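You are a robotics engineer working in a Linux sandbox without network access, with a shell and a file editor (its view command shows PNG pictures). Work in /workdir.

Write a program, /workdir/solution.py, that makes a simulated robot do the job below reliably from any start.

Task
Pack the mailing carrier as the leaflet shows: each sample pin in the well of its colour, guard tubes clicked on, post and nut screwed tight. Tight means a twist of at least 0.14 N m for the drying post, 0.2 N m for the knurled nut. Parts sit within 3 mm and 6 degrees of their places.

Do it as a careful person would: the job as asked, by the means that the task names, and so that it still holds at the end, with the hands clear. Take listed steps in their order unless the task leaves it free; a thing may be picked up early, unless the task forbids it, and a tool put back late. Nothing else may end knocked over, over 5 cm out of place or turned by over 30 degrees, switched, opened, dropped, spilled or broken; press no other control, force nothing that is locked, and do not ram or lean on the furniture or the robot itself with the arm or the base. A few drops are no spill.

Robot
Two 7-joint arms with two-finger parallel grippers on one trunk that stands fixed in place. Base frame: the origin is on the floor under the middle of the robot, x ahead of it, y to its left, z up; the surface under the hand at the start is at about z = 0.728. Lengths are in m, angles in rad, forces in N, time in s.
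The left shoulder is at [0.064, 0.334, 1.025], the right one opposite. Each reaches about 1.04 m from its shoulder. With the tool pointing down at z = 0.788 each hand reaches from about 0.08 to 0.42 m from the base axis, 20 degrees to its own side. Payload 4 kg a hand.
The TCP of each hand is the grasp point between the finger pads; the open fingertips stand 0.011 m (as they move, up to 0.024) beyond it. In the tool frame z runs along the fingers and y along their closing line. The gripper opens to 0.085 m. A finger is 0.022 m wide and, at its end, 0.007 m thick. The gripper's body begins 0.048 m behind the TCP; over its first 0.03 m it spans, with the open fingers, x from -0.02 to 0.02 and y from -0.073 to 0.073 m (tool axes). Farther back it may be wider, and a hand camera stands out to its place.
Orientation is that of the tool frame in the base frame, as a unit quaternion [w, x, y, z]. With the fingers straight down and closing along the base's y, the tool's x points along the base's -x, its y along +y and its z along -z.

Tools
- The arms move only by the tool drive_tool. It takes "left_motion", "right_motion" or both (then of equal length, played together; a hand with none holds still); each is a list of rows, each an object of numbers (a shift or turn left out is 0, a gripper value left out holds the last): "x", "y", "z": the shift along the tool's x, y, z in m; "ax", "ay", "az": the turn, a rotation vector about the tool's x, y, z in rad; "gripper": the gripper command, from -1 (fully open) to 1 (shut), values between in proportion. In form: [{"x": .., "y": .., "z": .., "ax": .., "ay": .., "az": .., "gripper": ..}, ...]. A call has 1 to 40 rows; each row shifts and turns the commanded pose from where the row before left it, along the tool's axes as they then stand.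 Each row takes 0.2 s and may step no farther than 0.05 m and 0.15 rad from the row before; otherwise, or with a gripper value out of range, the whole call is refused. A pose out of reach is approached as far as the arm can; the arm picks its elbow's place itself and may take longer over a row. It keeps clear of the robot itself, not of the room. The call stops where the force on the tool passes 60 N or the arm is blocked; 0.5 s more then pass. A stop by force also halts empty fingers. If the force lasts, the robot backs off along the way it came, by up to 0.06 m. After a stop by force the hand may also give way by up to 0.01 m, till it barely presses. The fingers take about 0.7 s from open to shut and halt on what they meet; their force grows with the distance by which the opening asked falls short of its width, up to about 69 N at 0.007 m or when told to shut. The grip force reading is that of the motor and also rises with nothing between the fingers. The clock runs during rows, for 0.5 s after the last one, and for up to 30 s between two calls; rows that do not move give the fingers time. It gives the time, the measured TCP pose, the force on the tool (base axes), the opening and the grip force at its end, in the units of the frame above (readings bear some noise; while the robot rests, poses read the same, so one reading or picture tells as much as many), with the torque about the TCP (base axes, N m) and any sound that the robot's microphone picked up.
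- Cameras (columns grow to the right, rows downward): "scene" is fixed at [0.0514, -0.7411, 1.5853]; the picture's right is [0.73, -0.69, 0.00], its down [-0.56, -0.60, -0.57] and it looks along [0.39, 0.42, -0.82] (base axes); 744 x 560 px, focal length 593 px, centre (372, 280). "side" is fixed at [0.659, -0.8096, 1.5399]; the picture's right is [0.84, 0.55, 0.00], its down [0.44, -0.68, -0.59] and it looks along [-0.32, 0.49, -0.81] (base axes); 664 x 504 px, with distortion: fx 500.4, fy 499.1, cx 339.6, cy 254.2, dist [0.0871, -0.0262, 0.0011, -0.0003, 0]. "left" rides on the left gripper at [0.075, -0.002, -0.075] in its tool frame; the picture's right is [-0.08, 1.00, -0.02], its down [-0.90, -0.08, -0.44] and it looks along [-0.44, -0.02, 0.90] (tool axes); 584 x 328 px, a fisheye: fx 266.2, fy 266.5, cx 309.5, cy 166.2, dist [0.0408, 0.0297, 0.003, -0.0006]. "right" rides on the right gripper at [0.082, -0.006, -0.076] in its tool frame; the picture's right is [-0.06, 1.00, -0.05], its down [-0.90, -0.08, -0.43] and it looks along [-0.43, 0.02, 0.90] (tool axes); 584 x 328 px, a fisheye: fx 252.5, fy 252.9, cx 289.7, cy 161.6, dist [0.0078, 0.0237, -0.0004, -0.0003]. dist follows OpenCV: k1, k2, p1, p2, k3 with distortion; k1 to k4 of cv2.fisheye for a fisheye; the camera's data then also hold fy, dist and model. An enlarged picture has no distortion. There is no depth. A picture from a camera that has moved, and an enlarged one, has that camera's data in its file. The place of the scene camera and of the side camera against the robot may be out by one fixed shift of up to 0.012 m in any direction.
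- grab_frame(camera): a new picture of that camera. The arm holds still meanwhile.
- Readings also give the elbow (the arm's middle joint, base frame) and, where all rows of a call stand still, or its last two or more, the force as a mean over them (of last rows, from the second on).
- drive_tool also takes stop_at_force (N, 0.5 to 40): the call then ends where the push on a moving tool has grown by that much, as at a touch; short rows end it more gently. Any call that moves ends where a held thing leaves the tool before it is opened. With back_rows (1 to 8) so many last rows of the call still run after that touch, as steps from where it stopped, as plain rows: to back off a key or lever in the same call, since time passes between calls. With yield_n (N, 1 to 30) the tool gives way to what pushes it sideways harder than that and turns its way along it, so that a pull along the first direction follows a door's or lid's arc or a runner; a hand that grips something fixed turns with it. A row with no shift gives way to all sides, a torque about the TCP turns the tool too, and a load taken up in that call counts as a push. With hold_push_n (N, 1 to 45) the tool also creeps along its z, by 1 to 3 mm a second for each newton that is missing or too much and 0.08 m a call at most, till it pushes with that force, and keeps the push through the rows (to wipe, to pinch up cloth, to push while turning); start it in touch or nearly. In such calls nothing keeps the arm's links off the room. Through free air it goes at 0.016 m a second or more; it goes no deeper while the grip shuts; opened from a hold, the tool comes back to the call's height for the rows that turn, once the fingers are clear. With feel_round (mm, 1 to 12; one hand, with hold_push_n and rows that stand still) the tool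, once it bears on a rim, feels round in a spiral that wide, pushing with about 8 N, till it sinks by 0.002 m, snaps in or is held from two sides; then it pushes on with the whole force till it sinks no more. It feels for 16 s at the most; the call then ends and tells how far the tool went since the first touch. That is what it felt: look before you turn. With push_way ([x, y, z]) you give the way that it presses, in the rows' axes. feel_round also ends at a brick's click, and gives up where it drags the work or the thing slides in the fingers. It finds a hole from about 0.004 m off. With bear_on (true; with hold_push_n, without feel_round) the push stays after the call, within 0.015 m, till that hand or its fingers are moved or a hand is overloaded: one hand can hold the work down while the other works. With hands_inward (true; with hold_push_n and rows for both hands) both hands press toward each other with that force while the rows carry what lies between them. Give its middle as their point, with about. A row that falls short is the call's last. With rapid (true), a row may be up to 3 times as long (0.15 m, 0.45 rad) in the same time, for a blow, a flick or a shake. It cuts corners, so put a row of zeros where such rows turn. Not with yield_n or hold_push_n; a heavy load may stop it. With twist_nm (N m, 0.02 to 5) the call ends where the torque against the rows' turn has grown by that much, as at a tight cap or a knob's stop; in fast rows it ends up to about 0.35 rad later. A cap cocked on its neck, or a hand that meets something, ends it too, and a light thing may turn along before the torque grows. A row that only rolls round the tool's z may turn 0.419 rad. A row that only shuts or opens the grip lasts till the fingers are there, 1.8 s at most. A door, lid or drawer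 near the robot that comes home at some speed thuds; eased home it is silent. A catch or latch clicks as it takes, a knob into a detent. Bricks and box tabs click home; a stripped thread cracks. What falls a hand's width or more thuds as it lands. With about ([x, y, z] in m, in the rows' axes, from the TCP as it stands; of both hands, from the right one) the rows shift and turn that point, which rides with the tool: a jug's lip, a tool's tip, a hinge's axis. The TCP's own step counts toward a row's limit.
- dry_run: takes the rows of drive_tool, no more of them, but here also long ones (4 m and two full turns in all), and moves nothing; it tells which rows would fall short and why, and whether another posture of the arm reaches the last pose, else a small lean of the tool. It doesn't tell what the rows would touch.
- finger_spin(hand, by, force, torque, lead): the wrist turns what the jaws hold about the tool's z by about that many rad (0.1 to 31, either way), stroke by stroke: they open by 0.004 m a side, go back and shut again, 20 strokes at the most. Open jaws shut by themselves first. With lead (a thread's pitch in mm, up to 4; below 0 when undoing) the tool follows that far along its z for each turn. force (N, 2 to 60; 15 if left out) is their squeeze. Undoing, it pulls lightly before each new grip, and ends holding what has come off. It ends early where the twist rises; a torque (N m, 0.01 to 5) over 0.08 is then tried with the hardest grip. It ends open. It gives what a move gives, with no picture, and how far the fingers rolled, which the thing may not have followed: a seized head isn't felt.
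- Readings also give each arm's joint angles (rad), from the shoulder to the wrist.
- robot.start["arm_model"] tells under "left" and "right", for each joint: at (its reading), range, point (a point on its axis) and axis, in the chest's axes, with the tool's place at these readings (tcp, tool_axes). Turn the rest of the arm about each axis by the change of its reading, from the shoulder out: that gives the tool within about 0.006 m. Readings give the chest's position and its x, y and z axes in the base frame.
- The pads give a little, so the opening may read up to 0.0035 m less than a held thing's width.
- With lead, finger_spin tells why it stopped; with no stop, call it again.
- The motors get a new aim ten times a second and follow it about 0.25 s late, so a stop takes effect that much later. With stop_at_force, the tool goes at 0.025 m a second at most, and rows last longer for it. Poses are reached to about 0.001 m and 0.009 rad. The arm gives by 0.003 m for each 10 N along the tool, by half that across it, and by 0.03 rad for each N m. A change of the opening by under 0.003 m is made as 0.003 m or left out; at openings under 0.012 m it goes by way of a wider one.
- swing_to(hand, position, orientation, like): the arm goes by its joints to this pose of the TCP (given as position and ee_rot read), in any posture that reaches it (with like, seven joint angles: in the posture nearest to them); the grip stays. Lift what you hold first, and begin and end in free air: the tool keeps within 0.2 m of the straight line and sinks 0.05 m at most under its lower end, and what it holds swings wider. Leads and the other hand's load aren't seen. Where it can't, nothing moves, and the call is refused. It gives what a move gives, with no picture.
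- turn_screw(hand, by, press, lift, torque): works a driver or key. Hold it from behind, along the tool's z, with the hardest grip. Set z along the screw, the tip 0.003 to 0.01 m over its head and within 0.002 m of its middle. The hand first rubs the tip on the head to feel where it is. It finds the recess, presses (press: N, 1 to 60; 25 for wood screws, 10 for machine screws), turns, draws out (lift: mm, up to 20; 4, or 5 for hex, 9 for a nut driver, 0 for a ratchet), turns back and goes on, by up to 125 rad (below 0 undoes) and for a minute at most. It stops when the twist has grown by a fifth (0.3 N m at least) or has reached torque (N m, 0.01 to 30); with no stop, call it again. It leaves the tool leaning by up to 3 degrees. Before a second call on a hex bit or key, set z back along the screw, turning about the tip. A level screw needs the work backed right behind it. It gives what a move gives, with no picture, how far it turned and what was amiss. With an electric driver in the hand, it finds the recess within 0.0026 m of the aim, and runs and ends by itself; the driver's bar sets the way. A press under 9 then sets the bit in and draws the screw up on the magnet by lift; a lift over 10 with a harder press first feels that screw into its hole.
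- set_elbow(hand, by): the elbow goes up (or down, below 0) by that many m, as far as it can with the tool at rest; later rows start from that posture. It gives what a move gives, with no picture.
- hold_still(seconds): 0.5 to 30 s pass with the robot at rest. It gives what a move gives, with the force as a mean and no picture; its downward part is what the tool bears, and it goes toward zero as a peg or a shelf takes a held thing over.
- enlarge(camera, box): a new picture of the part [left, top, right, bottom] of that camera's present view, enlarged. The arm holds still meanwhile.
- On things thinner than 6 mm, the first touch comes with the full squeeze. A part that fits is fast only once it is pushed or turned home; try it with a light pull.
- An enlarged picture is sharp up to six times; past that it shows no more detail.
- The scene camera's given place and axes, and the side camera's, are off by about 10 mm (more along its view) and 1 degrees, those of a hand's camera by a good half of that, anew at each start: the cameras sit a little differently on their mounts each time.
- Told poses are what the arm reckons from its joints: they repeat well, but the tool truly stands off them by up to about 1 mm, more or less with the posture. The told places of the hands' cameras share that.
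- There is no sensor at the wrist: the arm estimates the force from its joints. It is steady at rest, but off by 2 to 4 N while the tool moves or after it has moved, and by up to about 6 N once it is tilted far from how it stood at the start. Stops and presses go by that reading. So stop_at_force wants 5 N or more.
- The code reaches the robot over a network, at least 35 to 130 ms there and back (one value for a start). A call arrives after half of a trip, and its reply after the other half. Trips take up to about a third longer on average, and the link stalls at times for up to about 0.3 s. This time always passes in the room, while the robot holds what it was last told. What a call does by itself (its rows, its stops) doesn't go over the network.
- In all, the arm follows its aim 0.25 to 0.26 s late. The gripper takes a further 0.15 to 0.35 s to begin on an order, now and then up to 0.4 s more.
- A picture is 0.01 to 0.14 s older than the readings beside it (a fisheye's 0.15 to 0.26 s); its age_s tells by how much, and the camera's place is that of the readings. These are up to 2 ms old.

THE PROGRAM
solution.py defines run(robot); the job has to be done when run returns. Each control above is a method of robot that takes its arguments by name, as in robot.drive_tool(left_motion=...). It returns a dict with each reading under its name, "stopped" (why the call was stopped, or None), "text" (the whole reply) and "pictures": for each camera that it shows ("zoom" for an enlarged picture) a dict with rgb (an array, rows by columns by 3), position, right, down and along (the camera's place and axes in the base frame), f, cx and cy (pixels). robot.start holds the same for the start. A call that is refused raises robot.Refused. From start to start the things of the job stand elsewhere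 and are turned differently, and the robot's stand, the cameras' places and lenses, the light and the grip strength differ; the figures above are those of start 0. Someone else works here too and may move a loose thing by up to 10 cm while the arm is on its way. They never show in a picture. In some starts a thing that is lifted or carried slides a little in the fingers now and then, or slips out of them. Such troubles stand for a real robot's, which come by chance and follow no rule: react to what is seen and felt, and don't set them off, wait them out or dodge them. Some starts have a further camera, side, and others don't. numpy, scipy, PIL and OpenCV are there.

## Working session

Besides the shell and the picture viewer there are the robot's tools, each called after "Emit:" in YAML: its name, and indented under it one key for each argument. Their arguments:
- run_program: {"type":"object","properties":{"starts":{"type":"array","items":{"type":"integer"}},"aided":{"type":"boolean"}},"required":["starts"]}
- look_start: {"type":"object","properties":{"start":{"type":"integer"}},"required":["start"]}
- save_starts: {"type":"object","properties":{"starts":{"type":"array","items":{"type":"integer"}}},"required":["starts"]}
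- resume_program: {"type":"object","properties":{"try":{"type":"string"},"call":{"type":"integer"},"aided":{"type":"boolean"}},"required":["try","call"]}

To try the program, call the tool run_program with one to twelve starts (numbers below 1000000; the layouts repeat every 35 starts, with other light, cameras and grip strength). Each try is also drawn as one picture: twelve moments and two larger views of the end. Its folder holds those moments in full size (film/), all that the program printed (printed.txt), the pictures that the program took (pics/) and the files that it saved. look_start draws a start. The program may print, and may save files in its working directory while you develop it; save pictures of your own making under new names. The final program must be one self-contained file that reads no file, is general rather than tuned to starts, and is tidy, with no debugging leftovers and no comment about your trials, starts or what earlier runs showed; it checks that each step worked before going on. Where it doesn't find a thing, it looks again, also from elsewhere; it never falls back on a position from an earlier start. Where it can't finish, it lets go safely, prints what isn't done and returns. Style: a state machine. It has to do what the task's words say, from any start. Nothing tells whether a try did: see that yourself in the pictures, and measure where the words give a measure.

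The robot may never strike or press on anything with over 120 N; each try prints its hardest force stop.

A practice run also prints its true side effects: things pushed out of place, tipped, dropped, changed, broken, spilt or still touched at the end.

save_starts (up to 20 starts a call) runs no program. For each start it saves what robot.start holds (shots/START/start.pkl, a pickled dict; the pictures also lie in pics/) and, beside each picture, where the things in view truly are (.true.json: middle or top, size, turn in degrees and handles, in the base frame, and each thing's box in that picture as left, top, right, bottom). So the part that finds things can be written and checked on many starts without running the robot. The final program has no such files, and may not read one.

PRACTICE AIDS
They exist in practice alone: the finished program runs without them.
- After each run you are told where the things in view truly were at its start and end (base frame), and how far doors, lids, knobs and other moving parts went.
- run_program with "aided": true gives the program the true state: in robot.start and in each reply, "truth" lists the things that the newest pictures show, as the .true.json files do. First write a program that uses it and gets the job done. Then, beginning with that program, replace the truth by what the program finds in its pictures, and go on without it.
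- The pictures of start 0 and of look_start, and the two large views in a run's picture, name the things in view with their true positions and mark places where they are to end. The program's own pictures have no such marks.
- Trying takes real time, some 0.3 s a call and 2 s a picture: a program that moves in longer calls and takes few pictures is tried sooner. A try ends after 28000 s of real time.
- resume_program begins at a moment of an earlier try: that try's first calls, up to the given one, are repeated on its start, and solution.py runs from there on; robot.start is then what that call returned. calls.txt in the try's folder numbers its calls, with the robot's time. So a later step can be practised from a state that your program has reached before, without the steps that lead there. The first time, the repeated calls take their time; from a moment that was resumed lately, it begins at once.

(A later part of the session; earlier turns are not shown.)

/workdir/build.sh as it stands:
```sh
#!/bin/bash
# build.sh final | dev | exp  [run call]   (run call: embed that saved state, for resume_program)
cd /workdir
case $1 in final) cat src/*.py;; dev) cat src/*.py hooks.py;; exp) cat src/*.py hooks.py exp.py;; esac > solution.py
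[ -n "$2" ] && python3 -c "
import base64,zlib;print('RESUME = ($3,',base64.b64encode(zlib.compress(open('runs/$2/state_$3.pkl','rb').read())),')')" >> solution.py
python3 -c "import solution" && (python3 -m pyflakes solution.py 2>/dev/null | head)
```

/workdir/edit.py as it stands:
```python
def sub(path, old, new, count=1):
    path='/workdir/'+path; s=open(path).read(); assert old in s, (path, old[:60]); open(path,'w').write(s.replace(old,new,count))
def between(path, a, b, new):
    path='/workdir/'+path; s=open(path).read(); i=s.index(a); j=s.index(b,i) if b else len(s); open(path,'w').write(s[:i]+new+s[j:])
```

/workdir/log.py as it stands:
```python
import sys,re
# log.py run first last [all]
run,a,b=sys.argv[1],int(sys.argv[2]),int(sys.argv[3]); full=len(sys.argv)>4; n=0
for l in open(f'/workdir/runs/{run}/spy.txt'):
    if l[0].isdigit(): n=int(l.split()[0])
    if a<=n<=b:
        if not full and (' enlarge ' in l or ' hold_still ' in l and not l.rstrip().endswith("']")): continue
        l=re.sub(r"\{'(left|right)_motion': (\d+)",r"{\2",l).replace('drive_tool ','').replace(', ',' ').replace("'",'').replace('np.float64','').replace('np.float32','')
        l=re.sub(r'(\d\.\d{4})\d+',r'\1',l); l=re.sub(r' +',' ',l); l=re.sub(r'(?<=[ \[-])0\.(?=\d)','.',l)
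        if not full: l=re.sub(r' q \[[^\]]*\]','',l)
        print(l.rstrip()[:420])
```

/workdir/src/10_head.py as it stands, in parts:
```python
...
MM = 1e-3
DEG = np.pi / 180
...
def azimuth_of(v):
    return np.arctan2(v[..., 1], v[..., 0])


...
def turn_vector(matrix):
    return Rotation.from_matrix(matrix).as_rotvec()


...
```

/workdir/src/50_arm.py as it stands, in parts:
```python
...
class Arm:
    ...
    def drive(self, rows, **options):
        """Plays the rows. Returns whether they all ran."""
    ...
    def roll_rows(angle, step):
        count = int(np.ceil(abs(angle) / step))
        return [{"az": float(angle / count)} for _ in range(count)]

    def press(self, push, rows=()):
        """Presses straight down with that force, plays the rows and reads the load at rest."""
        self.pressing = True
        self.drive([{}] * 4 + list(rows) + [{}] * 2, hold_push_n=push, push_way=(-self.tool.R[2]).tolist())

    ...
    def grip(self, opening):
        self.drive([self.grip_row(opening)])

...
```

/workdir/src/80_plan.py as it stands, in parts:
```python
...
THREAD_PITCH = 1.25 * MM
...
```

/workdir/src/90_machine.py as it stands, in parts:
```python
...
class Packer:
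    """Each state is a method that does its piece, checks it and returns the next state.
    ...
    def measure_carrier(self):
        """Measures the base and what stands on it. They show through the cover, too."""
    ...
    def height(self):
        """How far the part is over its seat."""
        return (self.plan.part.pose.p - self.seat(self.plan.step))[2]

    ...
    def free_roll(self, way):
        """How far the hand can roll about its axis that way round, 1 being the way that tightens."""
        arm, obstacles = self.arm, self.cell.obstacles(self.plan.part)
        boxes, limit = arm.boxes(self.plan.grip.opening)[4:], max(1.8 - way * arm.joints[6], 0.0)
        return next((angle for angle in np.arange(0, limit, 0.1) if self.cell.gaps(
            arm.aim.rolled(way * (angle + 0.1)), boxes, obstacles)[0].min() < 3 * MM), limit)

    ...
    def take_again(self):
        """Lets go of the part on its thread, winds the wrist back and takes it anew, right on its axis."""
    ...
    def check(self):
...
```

```bash
cd /workdir && python3 log.py 011_start5 790 900 | grep -v "# fit " | cut -c1-260
```

```text
790 1131.3 carry/travel set_elbow r {by: .3} p [.4419 .1579 .7801] F [1.1 -.3 -.2] M [-.15 -.01 .1] w .022 44.1 [right hand out of reach approached as far as the arm can: row 1]
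793 1134.1 set_down r {4} p [.4415 .158 .7546] F [.1 -.4 -.6] M [.07 -.05 .23] w .022 43.6
794 1135.6 set_down r {4 stop_at_force: 6} p [.4417 .1585 .7506] F [1.3 -.5 1.9] M [.01 -.17 .21] w .022 44.1
795 1136.8 set_down/let_go r {1} p [.441 .158 .7492] F [.6 -1.3 .6] M [.03 .12 .26] w .0341 .1
796 1138.5 set_down/rise r {5} p [.4409 .1578 .7999] F [1.6 -.1 .4] M [-.04 .15 -.07] w .0341 .0
 # plan tube None [457. 165. 738.] [-0. 0. 1.] right tilt 0 w 34 cost .7 1.3 to [.583 -.04 .798] cpu .64
 # STATE approach
797 1142.1 state/approach/travel r {10} p [.4564 .1642 .8274] F [1.7 -.8 1.0] M [.21 .24 .06] w .0341 .0
 # plan tube None [457. 166. 739.] [ 0. -0. 1.] right tilt 0 w 34 cost .7 1.3 to [.583 -.04 .798] cpu .36
800 1144.6 take/travel r {1} p [.4569 .1663 .8296] F [1.2 -.1 1.4] M [-.01 .38 .18] w .0341 .2
801 1146.1 take r {3} p [.457 .166 .7893] F [1.8 -.9 .9] M [.28 .29 .1] w .0341 .0
804 1149.5 take r {7 stop_at_force: 7} p [.4572 .1666 .7581] F [.9 -.4 1.0] M [.12 .16 .22] w .0341 .0
805 1151.7 take/grip r {1} p [.4573 .1666 .7584] F [1.0 -.4 1.3] M [.12 .18 .23] w .022 38.8
806 1153.1 carry/rise r {4} p [.4576 .1667 .7991] F [.3 -.8 -.5] M [.1 .29 -.05] w .022 39.4
 # plan tube None [456. 166. 778.] [0. 0. 1.] right tilt 0 w 34 cost .7 1.4 to [.584 -.039 .797] cpu .07
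809 1157.3 carry/travel r {10} p [.5837 -.0397 .8423] F [.6 1.0 .5] M [-.15 .19 .08] w .022 38.5
 # STATE align
813 1160.8 state/align r {4} p [.5828 -.0378 .8144] F [.7 -1.6 1.0] M [.13 .18 .14] w .022 39.7
817 1163.7 state/align r {1} p [.5822 -.0383 .8078] F [1.7 -.5 .0] M [.09 .36 .25] w .022 39.1
818 1166.5 insert r {11 stop_at_force: 7} p [.5838 -.0383 .7999] F [1.7 -1.3 5.8] M [.14 .47 .3] w .022 39.6
 # inserted tube [.71 .05 1.44]
822 1170.4 click/press r {6 hold_push_n: 14 push_way: [-.0073 -.0070 .9999]} p [.5837 -.0375 .8001] F [-2.0 -3.2 15.0] M [.0 .51 .24] w .022 39.2
823 1172.2 click/press r {6 hold_push_n: 22 push_way: [-.0073 -.0070 .9999]} p [.584 -.0373 .7998] F [-3.9 -3.7 22.4] M [.05 .59 .24] w .022 39.0
824 1173.6 click/grip r {1} p [.5843 -.0375 .7995] F [-4.2 -3.4 20.7] M [-.08 .56 .21] w .022 65.8
825 1175.4 click/press r {6 hold_push_n: 30 push_way: [-.0105 -.0019 .9999]} p [.5844 -.0374 .7994] F [-7.7 -5.2 29.9] M [-.17 .68 .21] w .022 66.4
826 1177.3 click/press r {6 hold_push_n: 38 push_way: [-.0105 -.0019 .9999]} p [.5848 -.0366 .7983] F [-10.4 -6.2 38.5] M [-.09 .81 .24] w .022 65.7 [heard: snap]
827 1179.1 let_go/ease_off/press r {6 hold_push_n: 4 push_way: [-.0122 -.0030 .9999]} p [.584 -.0369 .7984] F [1.5 1.0 3.8] M [.05 .32 .22] w .022 65.8
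828 1180.4 check/let_go r {1} p [.5829 -.038 .7965] F [1.3 -.1 .4] M [.04 .36 .23] w .0347 .1
829 1182.0 check/rise r {5} p [.5834 -.0378 .8476] F [.0 -.2 .4] M [.19 .08 -.05] w .0347 .0
 # fitted tube [.17 .32 .76] .15 .9 carrier [622.86 -58.46 722.71] 33.28 .63
 # plan post None [502. 38. 786.] [ 0. -0. 1.] right tilt 0 w 36 cost .5 1.2 to [.623 -.058 .822] cpu .13
833 1185.8 inspect/look_down/travel r {4} p [.4736 -.037 .9281] F [1.5 -.3 .9] M [-.08 .26 .08] w .0853 .0
 # plan post None [500. 41. 793.] [-.01 -.03 1. ] right tilt 1 w 36 cost .7 1.4 to [.623 -.058 .822] cpu .11
 # STATE approach
836 1189.4 state/approach/travel r {4} p [.5005 .0397 .8882] F [.8 -1.1 .0] M [.03 .11 .06] w .036 .1
 # plan post None [500. 40. 790.] [ 0. -0. 1.] right tilt 0 w 36 cost .6 1.3 to [.623 -.058 .822] cpu .09
839 1191.8 take/travel r {1} p [.4996 .0401 .8863] F [.7 -1.4 .2] M [.2 -.04 .11] w .036 .1
840 1193.1 take r {3} p [.5 .0388 .8452] F [-.4 -1.0 1.8] M [.14 .01 .13] w .036 .0
843 1196.3 take r {6 stop_at_force: 7} p [.5004 .0402 .8151] F [1.2 -.5 1.7] M [.15 .28 .25] w .036 .0
844 1198.3 take/grip r {1} p [.5006 .0402 .8163] F [1.8 -1.0 3.8] M [.21 .42 .15] w .0245 39.6
845 1199.8 carry/rise r {4} p [.5007 .0401 .8557] F [.4 -.2 .2] M [.04 .29 -.15] w .0245 39.3
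 # plan post None [500. 40. 829.] [0. 0. 1.] right tilt 0 w 36 cost .6 1.3 to [.623 -.058 .823] cpu .03
848 1203.0 carry/travel r {6} p [.6231 -.0587 .8877] F [.3 -1.7 -1.1] M [.22 .21 .13] w .0239 38.4
 # STATE align
852 1206.9 state/align r {6} p [.6235 -.0579 .8432] F [2.1 -.5 .4] M [-.05 .35 .31] w .0239 38.6
856 1209.8 state/align r {1} p [.6236 -.0585 .8376] F [.5 -.9 .4] M [.03 .25 .17] w .0239 38.0
857 1213.6 insert r {15 stop_at_force: 7} p [.6235 -.059 .8264] F [.6 -.2 1.2] M [-.13 .11 .26] w .0239 37.8 ["stopped in row 15 (right hand): the force on the tool changed by as much as was asked; the commanded pose now lies on the rows line as far along as t
 # inserted post [-.25 -.02 4.44]
861 1218.2 screw r {8} p [.623 -.0594 .8259] F [.2 -3.5 3.3] M [.2 .24 .24] w .0239 38.0
862 1219.8 screw/take_again/let_go r {2} p [.6235 -.0586 .8255] F [1.3 -.9 -.2] M [.11 .22 .04] w .0369 .1
 # fitted post [.15 .3 4.14] .66 .73 carrier [622.85 -58.42 722.75] 33.32 .62
866 1226.0 screw/take_again r {1} p [.6234 -.0587 .8253] F [1.4 -.9 -.2] M [.1 .23 .04] w .0369 .0
867 1228.0 screw/take_again/grip r {1} p [.6233 -.0585 .8267] F [.5 -1.2 2.8] M [.26 .04 .09] w .0239 38.6
868 1231.2 screw r {13} p [.6234 -.0586 .8263] F [.3 -2.3 7.4] M [.25 .57 .18] w .0236 39.1 [right hand out of reach approached as far as the arm can: row 7 (row 7: joint 7 at its end (1 is at the shoulder); short by .0 m and .297 rad)]
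869 1232.8 screw/take_again/let_go r {1} p [.6234 -.0587 .8262] F [1.6 -.9 3.0] M [.18 .51 .18] w .0363 .0
 # fitted post [ .22 -.08 3.63] .27 .84 carrier [623.08 -57.97 722.63] 33.37 .64
873 1235.8 screw/take_again r {1} p [.6223 -.0575 .8243] F [1.6 -1.2 1.5] M [.24 .29 .15] w .0363 .0
874 1237.2 screw/take_again/grip r {1} p [.6218 -.0582 .8245] F [.5 -2.9 .6] M [.08 .24 .13] w .0236 37.0
875 1238.3 screw r {18} p [.6218 -.0582 .8244] F [.0 -3.4 1.9] M [.13 .25 .13] w .0236 36.6 [right hand out of reach approached as far as the arm can: row 2 (row 2: joint 7 at its end (1 is at the shoulder); short by .0 m and .279 rad)]
876 1239.5 screw/take_again/let_go r {1} p [.622 -.0572 .8233] F [1.0 -.7 -.2] M [.19 .17 .1] w .0363 .1
 # fitted post [ .25 -.15 3.63] .26 .84 carrier [622.93 -58.33 722.28] 33.41 .64
880 1242.5 screw/take_again r {1} p [.623 -.0586 .8244] F [-.2 -.6 -.6] M [.24 .14 .16] w .0363 .1
881 1243.9 screw/take_again/grip r {1} p [.623 -.0587 .8245] F [-.1 -.6 -.2] M [.25 .16 .15] w .0236 36.7
882 1245.0 screw r {18} p [.623 -.0587 .8245] F [.1 -.6 2.1] M [.26 .17 .15] w .0236 36.6 [right hand out of reach approached as far as the arm can: row 2 (row 2: joint 7 at its end (1 is at the shoulder); short by .0 m and .279 rad)]
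883 1246.4 screw/take_again/let_go r {1} p [.623 -.0588 .8232] F [.1 -.4 .6] M [.08 .17 .05] w .0363 .1
 # fitted post [ .26 -.05 3.59] .27 .85 carrier [623. -57.84 722.51] 33.38 .63
887 1250.1 screw/take_again r {1} p [.6233 -.0582 .8253] F [.7 -.5 1.1] M [.09 .3 .14] w .0363 .1
888 1251.7 screw/take_again/grip r {1} p [.6234 -.0587 .8256] F [.5 -1.1 .5] M [.15 .42 -.03] w .0236 42.4
889 1252.7 screw r {18} p [.6234 -.0587 .8256] F [.1 -1.0 2.9] M [.13 .39 -.01] w .0236 41.9 [right hand out of reach approached as far as the arm can: row 2 (row 2: joint 7 at its end (1 is at the shoulder); short by .001 m and .297 rad)]
890 1254.8 screw/take_again/let_go r {1} p [.622 -.0566 .8235] F [.4 -.7 1.0] M [.1 .14 .17] w .0363 .1
 # fitted post [ .32 -.14 3.59] .23 .85 carrier [622.94 -58.31 722.37] 33.41 .64
894 1257.7 screw/take_again r {1} p [.6228 -.059 .8254] F [.5 -1.2 .6] M [.33 .22 -.11] w .0363 .1
895 1259.1 screw/take_again/grip r {1} p [.6229 -.0588 .8257] F [.6 -.7 .5] M [.31 .27 -.11] w .0236 37.7
 # SETBACK the post does not run down its thread
 # STATE recover
896 1260.5 state/recover/let_go r {1} p [.6229 -.0589 .8257] F [.4 -.6 .6] M [.28 .26 -.1] w .0363 .1
897 1261.8 state/recover/rise r {4} p [.622 -.0579 .845] F [1.2 -1.2 -.2] M [.28 .29 -.03] w .0363 .0 [right hand out of reach approached as far as the arm can: row 3 (row 3: joint 7 at its end (1 is at the shoulder); short by .01 m and .0 rad)]
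 # plan post None [623. -58. 800.] [-0. -0. 1.] right tilt 0 w 36 cost .7 1.4 to [.623 -.058 .822] cpu .12
898 1267.4 inspect/look_down/travel r {24} p [.5429 -.0517 .9283] F [.9 -1.0 -.2] M [.13 .01 .09] w .0853 .1
899 1269.8 inspect/look_down/travel set_elbow r {by: .3} p [.5433 -.0521 .9281] F [-.4 -.9 .8] M [.03 .09 .08] w .0853 .1 [right hand out of reach approached as far as the arm can: row 1]
```

```bash
cd /workdir && python3 log.py 011_start5 857 878 all | grep -v "# fit \|enlarge\|hold_still" | sed 's/F \[.*w /w /' | cut -c1-200; echo; python3 log.py 011_start5 1706 1880 all | grep -v "# fit \|enlarge\|hold_still" | sed 's/push_way[^}]*//' | cut -c1-220 | head -70
```

```text
857 1213.6 insert r {15 stop_at_force: 7} p [.6235 -.059 .8264] w lies on the rows line as far along as the tool got"]
 # inserted post [-.25 -.02 4.44]
861 1218.2 screw r {8} p [.623 -.0594 .8259] w .0239 38.0 q [.9 1.2 1.2 1.1 -1.1 1.5 -1.8]
862 1219.8 screw/take_again/let_go r {2} p [.6235 -.0586 .8255] w .0369 .1 q [.9 1.2 1.2 1.1 -1.1 1.4 -1.7]
 # fitted post [.15 .3 4.14] .66 .73 carrier [622.85 -58.42 722.75] 33.32 .62
866 1226.0 screw/take_again r {1} p [.6234 -.0587 .8253] w .0369 .0 q [.9 1.2 1.2 1.1 -1.1 1.4 -1.7]
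867 1228.0 screw/take_again/grip r {1} p [.6233 -.0585 .8267] w .0239 38.6 q [.9 1.2 1.2 1.1 -1.1 1.5 -1.7]
868 1231.2 screw r {13} p [.6234 -.0586 .8263] w 7: joint 7 at its end (1 is at the shoulder); short by .0 m and .297 rad)]
869 1232.8 screw/take_again/let_go r {1} p [.6234 -.0587 .8262] w .0363 .0 q [.9 1.4 1.7 1.1 -1.5 1.7 -3.1]
 # fitted post [ .22 -.08 3.63] .27 .84 carrier [623.08 -57.97 722.63] 33.37 .64
873 1235.8 screw/take_again r {1} p [.6223 -.0575 .8243] w .0363 .0 q [.9 1.4 1.7 1.1 -1.5 1.8 -3.1]
874 1237.2 screw/take_again/grip r {1} p [.6218 -.0582 .8245] w .0236 37.0 q [.9 1.4 1.7 1.1 -1.5 1.8 -3.1]
875 1238.3 screw r {18} p [.6218 -.0582 .8244] w 2: joint 7 at its end (1 is at the shoulder); short by .0 m and .279 rad)]
876 1239.5 screw/take_again/let_go r {1} p [.622 -.0572 .8233] w .0363 .1 q [.9 1.4 1.7 1.1 -1.5 1.8 -3.1]

1706 2148.5 state/recover/let_go r {1} p [.6185 -.0579 .8233] F [1.0 -.3 .2] M [-.03 .3 -.02] w .0363 .0 q [.0 1.5 -1.7 1.1 1.6 1.8 3.1]
1707 2149.6 state/recover/rise r {4} p [.6181 -.059 .8379] F [.5 .1 .9] M [-.16 .26 -.01] w .0363 .1 q [.0 1.5 -1.7 1.1 1.6 1.8 3.1] [right hand out of reach approached as far as the arm can: row 2 (row 2: joint 7 at its
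 # plan post None [619. -57. 798.] [-0. -.01 1. ] right tilt 0 w 36 cost .8 1.5 to [.618 -.057 .822] cpu .14
1708 2155.2 inspect/look_down/travel r {24} p [.5734 -.1235 .9278] F [.4 1.0 2.4] M [-.32 .3 -.03] w .0853 .1 q [-.4 .9 -1.3 1.5 .9 1.1 -.1]
1709 2158.1 inspect/look_down/travel set_elbow r {by: .3} p [.5735 -.1229 .9278] F [1.4 .1 1.0] M [-.21 .26 .0] w .0853 .1 q [.1 .6 -.3 1.5 .0 .8 .6] [right hand out of reach approached as far as the arm can: row 1]
 # plan post None [619. -57. 800.] [ 0. -0. 1.] right tilt 0 w 36 cost .8 1.5 to [.618 -.057 .822] cpu .14
 # STATE approach
1712 2161.6 state/approach/travel r {3} p [.6183 -.0572 .895] F [1.0 -.5 1.0] M [.06 .25 .08] w .0363 .0 q [.4 .9 -.2 1.0 .2 1.3 .5]
 # plan post None [619. -57. 797.] [ 0. -0. 1.] right tilt 0 w 36 cost .8 1.5 to [.618 -.057 .822] cpu .09
1715 2164.1 take/travel r {1} p [.6188 -.0564 .8926] F [.9 .8 1.5] M [-.21 .12 .25] w .0363 .1 q [.4 .9 -.2 1.0 .2 1.3 .5]
1716 2165.4 take r {3} p [.6194 -.0566 .8524] F [.4 -.2 1.3] M [-.13 .23 .36] w .0363 .1 q [.4 .9 -.2 1.0 .2 1.2 .5]
1719 2168.6 take r {6 stop_at_force: 7} p [.6184 -.0563 .8219] F [1.8 -.1 1.4] M [-.09 .41 .23] w .0363 .0 q [.4 1.0 -.2 1.1 .2 1.1 .5]
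1720 2170.0 take/grip r {1} p [.6186 -.0566 .8218] F [1.8 .2 1.2] M [-.12 .38 .27] w .0239 42.4 q [.4 1.0 -.2 1.1 .2 1.1 .5]
1721 2171.5 tighten/grip r {1} p [.6186 -.0566 .8218] F [1.5 .2 1.3] M [-.11 .34 .27] w .0239 65.7 q [.4 1.0 -.2 1.1 .2 1.1 .5]
1722 2174.4 tighten/press r {11 hold_push_n: 25 } p [.6194 -.0563 .8211] F [-7.7 -4.8 23.4] M [-.16 .48 .18] w .0236 65.3 q [.4 .9 -.1 1.1 .1 1.1 .2]
 # twist -.09 dragged .08 z 821.1 .61
1725 2179.1 tighten/press r {11 hold_push_n: 25 } p [.6196 -.0565 .8209] F [-7.5 -5.2 25.9] M [-.14 .36 .16] w .0236 65.5 q [.4 .9 -.1 1.1 .0 1.1 -.0]
 # twist -.11 dragged .09 z 820.9 .64
1728 2184.0 tighten/press r {11 hold_push_n: 25 } p [.6198 -.0566 .8208] F [-7.4 -5.2 25.1] M [-.18 .38 .18] w .0236 65.1 q [.5 .9 .0 1.1 -.0 1.1 -.3]
 # twist -.09 dragged .04 z 820.8 .66
1731 2188.7 tighten/press r {11 hold_push_n: 25 } p [.6198 -.0568 .8206] F [-7.8 -5.4 26.1] M [-.24 .51 -.03] w .0236 65.2 q [.5 .9 .1 1.1 -.1 1.1 -.6]
 # twist -.3 dragged .04 z 820.6 .66
1734 2193.4 tighten/press r {11 hold_push_n: 25 } p [.6198 -.0565 .8207] F [-7.4 -6.3 25.5] M [-.2 .53 .18] w .0236 65.4 q [.5 .9 .2 1.1 -.1 1.1 -.8]
 # twist -.09 dragged .03 z 820.7 .67
1737 2198.2 tighten/press r {11 hold_push_n: 25 } p [.6197 -.0567 .8205] F [-7.0 -4.4 23.6] M [-.37 .51 .0] w .0236 65.2 q [.6 .9 .2 1.1 -.2 1.1 -1.1]
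 # twist -.27 dragged .06 z 820.5 .66
1740 2202.9 tighten/press r {11 hold_push_n: 25 } p [.6195 -.0568 .8203] F [-6.1 -4.8 25.1] M [-.22 .69 .23] w .0236 65.2 q [.6 1.0 .3 1.1 -.3 1.1 -1.3]
 # twist -.04 dragged .11 z 820.3 .67
1743 2207.7 tighten/press r {11 hold_push_n: 25 } p [.6194 -.0573 .8202] F [-7.5 -6.1 25.2] M [-.04 .75 .08] w .0236 65.6 q [.6 1.0 .4 1.1 -.3 1.1 -1.6]
 # twist -.19 dragged .07 z 820.2 .64
1746 2212.4 tighten/press r {11 hold_push_n: 25 } p [.6191 -.0573 .8201] F [-7.3 -6.6 24.3] M [.07 .68 .26] w .0236 65.3 q [.6 1.0 .4 1.1 -.4 1.1 -1.9]
 # twist -.01 dragged .21 z 820.1 .67
1749 2217.1 tighten/press r {11 hold_push_n: 25 } p [.6189 -.0572 .82] F [-7.1 -6.0 24.6] M [-.07 .85 .08] w .0236 65.5 q [.7 1.0 .5 1.1 -.5 1.2 -2.1]
 # twist -.19 dragged .08 z 820.0 .71
1752 2221.9 tighten/press r {11 hold_push_n: 25 } p [.6188 -.0572 .8196] F [-7.9 -6.5 23.8] M [.03 .48 .02] w .0236 65.3 q [.7 1.0 .6 1.1 -.5 1.2 -2.4]
 # twist -.25 dragged .06 z 819.5 .72
1755 2226.6 tighten/press r {11 hold_push_n: 25 } p [.6187 -.0569 .8192] F [-7.2 -6.0 24.3] M [.35 .31 .12] w .0236 65.6 q [.7 1.0 .6 1.1 -.6 1.2 -2.7]
 # twist -.15 dragged .03 z 819.2 .68
1758 2231.4 tighten/press r {11 hold_push_n: 25 } p [.6187 -.0566 .8187] F [-6.9 -5.1 23.5] M [.03 .45 .1] w .0236 64.8 q [.8 1.0 .7 1.1 -.6 1.2 -2.9]
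 # twist -.17 dragged .11 z 818.7 .69
1761 2236.2 tighten/press r {11 hold_push_n: 25 } p [.6188 -.0563 .8183] F [-5.6 -4.5 23.8] M [-.14 .59 .04] w .0236 64.9 q [.9 1.1 1.1 1.1 -1.0 1.4 -3.1]
 # twist -.23 dragged .02 z 818.3 .7
1764 2240.6 tighten/press r {11 hold_push_n: 25 } p [.6172 -.0561 .8132] F [-8.8 -2.8 17.0] M [.23 .3 .09] w .0236 66.6 q [1.0 1.3 1.5 1.1 -1.4 1.6 -3.1] [right hand out of reach approached as far as the arm can: row 6 (
 # twist -.18 dragged .03 z 813.2 .68
1767 2244.2 tighten/press r {11 hold_push_n: 25 } p [.6173 -.056 .8131] F [-8.2 -2.8 24.5] M [.07 .48 .18] w .0236 66.9 q [1.0 1.4 1.7 1.1 -1.5 1.7 -3.1] [right hand out of reach approached as far as the arm can: row 5 (
 # twist -.09 dragged .02 z 813.1 .68
1770 2247.8 tighten/press r {11 hold_push_n: 25 } p [.6173 -.056 .8131] F [-6.3 -3.5 25.4] M [.04 .47 .19] w .0236 66.7 q [1.0 1.4 1.7 1.1 -1.5 1.7 -3.1] [right hand out of reach approached as far as the arm can: row 5 (
 # twist -.08 dragged .01 z 813.1 .67
1773 2250.5 tighten/press r {11 hold_push_n: 25 } p [.6173 -.056 .813] F [-7.1 -3.4 25.5] M [.05 .31 .15] w .0236 67.2 q [1.0 1.4 1.7 1.1 -1.5 1.7 -3.1] [right hand out of reach approached as far as the arm can: row 1 (r
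 # twist -.12 dragged .02 z 813.0 .68
1776 2253.3 tighten/press r {11 hold_push_n: 25 } p [.6173 -.056 .813] F [-6.8 -3.9 24.8] M [.02 .26 .14] w .0236 66.2 q [1.0 1.4 1.7 1.1 -1.5 1.7 -3.1] [right hand out of reach approached as far as the arm can: row 1 (r
 # twist -.13 dragged .0 z 813.0 .68
1779 2256.0 tighten/press r {11 hold_push_n: 25 } p [.6173 -.056 .813] F [-6.7 -3.9 25.0] M [.04 .26 .14] w .0236 66.1 q [1.0 1.4 1.7 1.1 -1.5 1.7 -3.1] [right hand out of reach approached as far as the arm can: row 1 (r
 # twist -.13 dragged .0 z 813.0 .68
1782 2258.7 tighten/press r {11 hold_push_n: 25 } p [.6173 -.056 .813] F [-6.0 -3.4 24.8] M [-.04 .47 .19] w .0236 66.5 q [1.0 1.4 1.7 1.1 -1.5 1.7 -3.1] [right hand out of reach approached as far as the arm can: row 1 (
 # twist -.08 dragged .0 z 813.0 .67
1785 2261.5 tighten/press r {11 hold_push_n: 25 } p [.6174 -.056 .813] F [-6.1 -3.6 24.6] M [-.02 .36 .15] w .0236 66.7 q [1.0 1.4 1.7 1.1 -1.5 1.7 -3.1] [right hand out of reach approached as far as the arm can: row 1 (
 # twist -.12 dragged .0 z 813.0 .69
1788 2264.2 tighten/press r {11 hold_push_n: 25 } p [.6174 -.0559 .8129] F [-6.9 -3.5 25.0] M [.08 .26 .15] w .0236 66.9 q [1.0 1.4 1.7 1.1 -1.5 1.7 -3.1] [right hand out of reach approached as far as the arm can: row 1 
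 # twist -.12 dragged .03 z 812.9 .67
1791 2267.0 tighten/press r {11 hold_push_n: 25 } p [.6174 -.056 .8129] F [-6.7 -2.9 25.3] M [-.02 .45 .19] w .0236 66.0 q [1.0 1.4 1.7 1.1 -1.5 1.7 -3.1] [right hand out of reach approached as far as the arm can: row 1 
 # twist -.08 dragged .02 z 812.9 .68
1794 2269.7 tighten/press r {11 hold_push_n: 25 } p [.6174 -.0559 .8129] F [-6.1 -3.7 24.7] M [.01 .33 .14] w .0236 66.1 q [1.0 1.4 1.7 1.1 -1.5 1.7 -3.1] [right hand out of reach approached as far as the arm can: row 1 
 # twist -.13 dragged .01 z 812.9 .67
1797 2272.4 tighten/press r {11 hold_push_n: 25 } p [.6174 -.056 .8129] F [-5.6 -3.2 24.7] M [-.02 .61 .12] w .0236 66.7 q [1.0 1.4 1.7 1.1 -1.5 1.7 -3.1] [right hand out of reach approached as far as the arm can: row 1 
 # twist -.15 dragged .0 z 812.9 .67
1800 2275.2 tighten/press r {11 hold_push_n: 25 } p [.6174 -.0559 .8129] F [-6.3 -2.7 25.8] M [-.08 .45 .15] w .0236 66.2 q [1.0 1.4 1.7 1.1 -1.5 1.7 -3.1] [right hand out of reach approached as far as the arm can: row 1
 # twist -.12 dragged .01 z 812.9 .68
1803 2277.9 tighten/press r {11 hold_push_n: 25 } p [.6174 -.0559 .8129] F [-5.1 -2.7 24.8] M [-.14 .61 .2] w .0236 66.8 q [1.0 1.4 1.7 1.1 -1.5 1.7 -3.1] [right hand out of reach approached as far as the arm can: row 1 
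 # twist -.07 dragged .01 z 812.9 .68
```

```bash
cd /workdir && ls runs; grep -l twist_nm runs/*/spy.txt; grep -h "twist_nm" runs/*/spy.txt | sed 's/push_way[^]]*\]//' | cut -c1-330 | head -40
```

```text
002_start0
003_start0
004_start0
005_start4
006_start1
007_start0
007_start10
007_start11
007_start2
007_start3
007_start4
007_start5
007_start6
007_start7
007_start8
007_start9
008_start10
008_start11
009_start10
009_start11
009_start4
010_start10
011_start0
011_start1
011_start10
011_start11
011_start2
011_start5
runs/010_start10/spy.txt
220 309.2 screw drive_tool l {'left_motion': 9, 'hold_push_n': 10, 'twist_nm': 0.3} p [0.4911, -0.0279, 0.8312] F [-1.2, 2.1, 9.7] M [0.04, 0.26, 0.0] w 0.0239 17.4 q [0.5, 0.8, -0.4, 1.4, 0.3, 1.0, 2.2] 
226 325.4 screw drive_tool l {'left_motion': 15, 'hold_push_n': 10, 'twist_nm': 0.3} p [0.4909, -0.0278, 0.8259] F [-1.5, 3.5, 8.4] M [-0.04, 0.3, 0.1] w 0.0239 17.3 q [0.8, 0.8, 0.1, 1.4, -0.1, 0.9, 2.1] 
232 341.2 screw drive_tool l {'left_motion': 16, 'hold_push_n': 10, 'twist_nm': 0.3} p [0.4911, -0.028, 0.8197] F [-1.6, 3.5, 10.4] M [-0.14, 0.31, 0.04] w 0.0239 18.0 q [0.7, 0.8, 0.1, 1.4, -0.1, 0.9, 2.0] 
238 353.6 screw drive_tool l {'left_motion': 7, 'hold_push_n': 10, 'twist_nm': 0.3} p [0.4904, -0.0281, 0.8137] F [-3.3, 2.8, 10.5] M [0.05, 0.23, 0.08] w 0.0239 17.6 q [1.1, 0.9, 0.8, 1.4, -0.7, 1.1, -0.3] 
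442 622.6 screw drive_tool l {'left_motion': 9, 'hold_push_n': 10, 'twist_nm': 0.3} p [0.4924, -0.0294, 0.8828] F [0.0, 3.9, 10.5] M [-0.34, 0.13, 0.18] w 0.0281 17.7 q [0.4, 0.8, -0.6, 1.3, 0.5, 1.1, 2.3] 
448 638.8 screw drive_tool l {'left_motion': 15, 'hold_push_n': 10, 'twist_nm': 0.3} p [0.4922, -0.0289, 0.8754] F [-0.3, 1.6, 10.3] M [0.17, 0.3, 0.17] w 0.0281 17.5 q [0.7, 0.7, 0.0, 1.3, -0.0, 1.1, 2.1] 
454 655.0 screw drive_tool l {'left_motion': 16, 'hold_push_n': 10, 'twist_nm': 0.3} p [0.4916, -0.0293, 0.8685] F [0.0, 1.8, 9.4] M [0.18, 0.36, -0.03] w 0.0275 17.3 q [0.9, 0.8, 0.3, 1.4, -0.2, 1.1, 2.1] 
460 671.3 screw drive_tool l {'left_motion': 17, 'hold_push_n': 10, 'twist_nm': 0.3} p [0.4919, -0.029, 0.8623] F [-1.7, 4.8, 9.3] M [-0.35, 0.23, 0.05] w 0.0272 17.3 q [0.8, 0.8, 0.1, 1.4, -0.1, 1.0, 2.1] 
466 681.8 screw drive_tool l {'left_motion': 16, 'hold_push_n': 10, 'twist_nm': 0.3} p [0.4918, -0.0283, 0.8592] F [-0.5, 0.9, 0.8] M [-0.14, 0.04, 0.0] w 0.0317 25.6 q [1.3, 1.0, 1.3, 1.4, -1.0, 1.3, -1.6] ['stopped in row 2 (left hand): the torque grew by the amount asked; the commanded pose is now the measured one']
472 688.4 screw drive_tool l {'left_motion': 18, 'hold_push_n': 10, 'twist_nm': 0.3} p [0.4946, -0.0291, 0.8602] F [2.6, 2.3, 1.4] M [-0.24, 0.32, -0.01] w 0.0275 17.4 q [1.3, 1.2, 1.5, 1.4, -1.2, 1.5, -2.3] ['stopped in row 2 (left hand): the torque grew by the amount asked; the commanded pose is now the measured one']
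478 695.0 screw drive_tool l {'left_motion': 18, 'hold_push_n': 10, 'twist_nm': 0.3} p [0.4958, -0.0336, 0.8604] F [1.2, -0.1, 1.7] M [0.0, 0.32, 0.04] w 0.0275 10.4 q [1.3, 1.1, 1.4, 1.4, -1.1, 1.5, -1.8] ['stopped in row 4 (left hand): the held thing left the tool; the commanded pose is now the measured one']
484 702.0 screw drive_tool l {'left_motion': 18, 'hold_push_n': 10, 'twist_nm': 0.3} p [0.496, -0.0331, 0.8601] F [1.4, 1.6, 0.5] M [-0.21, 0.22, 0.09] w 0.0275 16.6 q [1.3, 1.2, 1.4, 1.4, -1.2, 1.5, -2.1] ['stopped in row 3 (left hand): the torque grew by the amount asked; the commanded pose is now the measured one']
490 711.7 screw drive_tool l {'left_motion': 18, 'hold_push_n': 10, 'twist_nm': 0.3} p [0.4951, -0.0357, 0.8603] F [2.3, 2.3, 0.7] M [-0.2, 0.14, 0.14] w 0.0272 17.7 q [1.3, 1.1, 1.3, 1.4, -1.1, 1.4, -1.4] ['stopped in row 5 (left hand): the torque grew by the amount asked; the commanded pose is now the measured one']
496 719.1 screw drive_tool l {'left_motion': 18, 'hold_push_n': 10, 'twist_nm': 0.3} p [0.495, -0.0359, 0.8605] F [2.4, 1.5, 0.4] M [0.08, 0.31, 0.05] w 0.0275 16.9 q [1.3, 1.1, 1.4, 1.4, -1.1, 1.5, -2.1] ['stopped in row 3 (left hand): the torque grew by the amount asked; the commanded pose is now the measured one']
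502 725.9 screw drive_tool l {'left_motion': 18, 'hold_push_n': 10, 'twist_nm': 0.3} p [0.4949, -0.0355, 0.8604] F [0.9, -0.2, -0.1] M [0.01, 0.08, -0.04] w 0.0272 17.1 q [1.3, 1.2, 1.4, 1.4, -1.2, 1.5, -2.1] ['stopped in row 3 (left hand): the torque grew by the amount asked; the commanded pose is now the measured one']
508 733.0 screw drive_tool l {'left_motion': 18, 'hold_push_n': 10, 'twist_nm': 0.3} p [0.4949, -0.0353, 0.8601] F [2.0, -0.3, 0.3] M [0.04, 0.34, 0.15] w 0.0275 16.7 q [1.3, 1.1, 1.4, 1.3, -1.1, 1.5, -1.7] ['stopped in row 4 (left hand): the torque grew by the amount asked; the commanded pose is now the measured one']
514 741.1 screw drive_tool l {'left_motion': 18, 'hold_push_n': 10, 'twist_nm': 0.3} p [0.4948, -0.0353, 0.8599] F [1.7, 1.1, 1.0] M [-0.2, 0.33, 0.08] w 0.0272 17.5 q [1.3, 1.1, 1.3, 1.4, -1.1, 1.5, -1.6] ['stopped in row 5 (left hand): the torque grew by the amount asked; the commanded pose is now the measured one']
520 748.3 screw drive_tool l {'left_motion': 18, 'hold_push_n': 10, 'twist_nm': 0.3} p [0.495, -0.0352, 0.8599] F [3.0, 1.2, 1.5] M [-0.02, 0.37, 0.09] w 0.0272 17.1 q [1.3, 1.1, 1.4, 1.3, -1.1, 1.5, -1.9] ['stopped in row 4 (left hand): the torque grew by the amount asked; the commanded pose is now the measured one']
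526 756.7 screw drive_tool l {'left_motion': 18, 'hold_push_n': 10, 'twist_nm': 0.3} p [0.495, -0.0344, 0.8599] F [2.5, 0.3, 0.8] M [-0.02, 0.16, 0.08] w 0.0272 17.1 q [1.3, 1.1, 1.3, 1.3, -1.1, 1.5, -1.3] ['stopped in row 6 (left hand): the torque grew by the amount asked; the commanded pose is now the measured one']
532 769.3 screw drive_tool l {'left_motion': 18, 'hold_push_n': 10, 'twist_nm': 0.3} p [0.4951, -0.0348, 0.8599] F [1.0, 0.7, -0.2] M [-0.11, 0.18, 0.03] w 0.0275 17.1 q [1.2, 1.0, 1.1, 1.3, -0.8, 1.3, -0.3] ['stopped in row 9 (left hand): the torque grew by the amount asked; the commanded pose is now the measured one']
```

```bash
cd /workdir && python3 - <<'E'
from edit import *
sub('src/90_machine.py',"max(1.8 - way * arm.joints[6], 0.0)","max(1.8 + way * arm.joints[6], 0.0)")
E
cat > exp.py <<'E'

def screw(self):
    arm = self.arm
    for tw, push, step in [(0.05,0,0.3),(0.1,0,0.3),(0.05,0,0.1),(0.1,20,0.1),(0.05,20,0.1),(0.15,0,0.3),(0.15,20,0.1)]+[(0.15,0,0.3)]*10:
        if self.height() < 0.9*MM: break
        self.take_again()
        angle = min(self.free_roll(1), (self.height() - 0.5 * MM) / THREAD_PITCH * 2 * np.pi)
        q=arm.tool
        if push:
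            arm.grip(0.0); arm.press(push)
            arm.drive(arm.roll_rows(angle, step), twist_nm=tw, hold_push_n=push)
        else:
            arm.drive([{"z": 1.2 * MM}, *arm.roll_rows(angle, step)], twist_nm=tw)
        print('free', tw, push, step, 'asked', round(angle,2), 'got', np.round(turn_vector(q.R.T@arm.tool.R)[2],2), arm.reply['stopped'], round(self.height()/MM,2))
    for tw in (0.1,0.1,0.15,0.21,0.21,0.3,0.3):
        self.take_again()
        arm.grip(0.0); arm.press(25); q=arm.tool; m0=arm.moment[2]; yaw=azimuth_of(self.cell.carrier.pose.R[:,0])
        arm.drive(arm.roll_rows(2.4, 0.06), twist_nm=tw, hold_push_n=25)
        st=arm.reply['stopped']; m1=arm.moment[2]; f=arm.force
        self.measure_carrier()
        print('tight', tw, 'got', np.round(turn_vector(q.R.T@arm.tool.R)[2],2), st, 'M', m0, m1, f, 'drag', round((azimuth_of(self.cell.carrier.pose.R[:,0])-yaw)/DEG,1), round(self.height()/MM,2))
    self.check()
    return None
Packer.screw=screw
E
./build.sh exp 011_start5 848; ls runs/011_start5 | grep state_8
```

```text
state_809.pkl
state_835.pkl
state_848.pkl
state_895.pkl
```

Emit:
resume_program:
  try: "011_start5"
  call: 848

```text
start 5: the program ran to its end; ended at 1507 s after 180 calls; force stops 0; side effects: the hand isn't clear of mc post; picture: runs/012_start5/film.png
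truly, at the start (base frame, m): carrier base middle [0.623, -0.06, 0.737], turned 153.0 degrees; red sample pin middle [0.323, 0.037, 0.743], turned -90.0 degrees; yellow sample pin middle [0.49, -0.096, 0.743], turned 110.0 degrees; green sample pin middle [0.457, 0.164, 0.743], turned -15.0 degrees; blue sample pin middle [0.392, 0.065, 0.743], turned 8.0 degrees; orange sample pin middle [0.528, -0.151, 0.743], turned 173.0 degrees; purple sample pin middle [0.358, -0.112, 0.743], turned 68.0 degrees; carrier cover middle [0.785, -0.201, 0.767], turned 46.0 degrees; sealing washer middle [0.524, -0.195, 0.725], turned -157.0 degrees; guard tube middle [0.642, -0.325, 0.742], turned -61.0 degrees; guard tube middle [0.469, -0.213, 0.732], turned -31.0 degrees; guard tube middle [0.717, -0.423, 0.732], turned -70.0 degrees; guard tube middle [0.562, -0.311, 0.732], turned -75.0 degrees; guard tube middle [0.726, -0.345, 0.742], turned 36.0 degrees; guard tube middle [0.611, -0.417, 0.732], turned -48.0 degrees; drying post middle [0.501, 0.039, 0.79], turned -106.0 degrees
truly, at the end (base frame, m): carrier base middle [0.623, -0.06, 0.737], turned 154.0 degrees; red sample pin middle [0.661, -0.035, 0.764], turned 130.0 degrees; yellow sample pin middle [0.62, -0.015, 0.764], turned 51.0 degrees; green sample pin middle [0.583, -0.04, 0.764], turned -35.0 degrees; blue sample pin middle [0.585, -0.085, 0.764], turned -132.0 degrees; orange sample pin middle [0.626, -0.105, 0.764], turned 113.0 degrees; purple sample pin middle [0.663, -0.08, 0.764], turned 46.0 degrees; carrier cover middle [0.785, -0.201, 0.767], turned 46.0 degrees; sealing washer middle [0.524, -0.195, 0.725], turned -157.0 degrees; guard tube middle [0.661, -0.035, 0.778], turned -145.0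 degrees; guard tube middle [0.663, -0.08, 0.778], turned -158.0 degrees; guard tube middle [0.585, -0.085, 0.778], turned 143.0 degrees; guard tube middle [0.583, -0.04, 0.778], turned -126.0 degrees; guard tube middle [0.626, -0.105, 0.778], turned -174.0 degrees; guard tube middle [0.62, -0.015, 0.778], turned 112.0 degrees; drying post middle [0.623, -0.06, 0.795], turned 39.0 degrees
free 0.05 0 0.3 asked 2.93 got 0.27 stopped in row 4 (right hand): the torque grew by the amount asked; the commanded pose is now the measured one 4.33
free 0.1 0 0.3 asked 3.5 got -2.77 None 4.13
free 0.05 0 0.1 asked 2.63 got 2.01 stopped in row 23 (right hand): the torque grew by the amount asked; the commanded pose is now the measured one 3.46
free 0.1 20 0.1 asked 3.43 got 0.2 stopped in row 3 (right hand): the torque grew by the amount asked; the commanded pose is now the measured one 3.09
free 0.05 20 0.1 asked 3.6 got 0.71 stopped in row 9 (right hand): the torque grew by the amount asked; the commanded pose is now the measured one 3.11
free 0.15 0 0.3 asked 3.57 got -2.71 None 2.86
free 0.15 20 0.1 asked 2.64 got 2.63 None 2.36
free 0.15 0 0.3 asked 3.34 got -2.93 None 1.69
free 0.15 0 0.3 asked 2.63 got 1.35 stopped in row 6 (right hand): the torque grew by the amount asked; the commanded pose is now the measured one 1.29
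free 0.15 0 0.3 asked 1.99 got 1.99 None 0.9
tight 0.1 got 0.03 stopped in row 2 (right hand): the torque grew by the amount asked; the commanded pose is now the measured one M -0.13 0.05 [-1.3 -0.9  2.3] drag 0.0 0.6
tight 0.1 got 0.32 stopped in row 7 (right hand): the torque grew by the amount asked; the commanded pose is now the measured one M 0.1 0.08 [-2.6 -0.3  1.1] drag 0.0 0.35
tight 0.15 got 2.39 None M 0.18 0.19 [-7.3 -5.9 25.2] drag 0.1 0.55
tight 0.21 got 0.17 stopped in row 5 (right hand): the torque grew by the amount asked; the commanded pose is now the measured one M -0.07 -0.02 [-1.  -1.9  0.8] drag 0.0 0.01
tight 0.21 got 1.18 stopped in row 21 (right hand): the torque grew by the amount asked; the commanded pose is now the measured one M 0.06 0.11 [ 0.2 -0.9  0.6] drag 0.0 -0.2
tight 0.3 got 2.4 None M 0.04 0.04 [-3.6 -3.5 24.7] drag 0.1 -0.27
tight 0.3 got 2.4 None M -0.05 0.12 [-3.6 -5.2 24.1] drag 0.1 -0.81
the carrier is packed
sim 1505.9 calls 1028 real 504 {'hold_still': 33, 'enlarge': 57, 'drive_tool': 378} cpu 37
```

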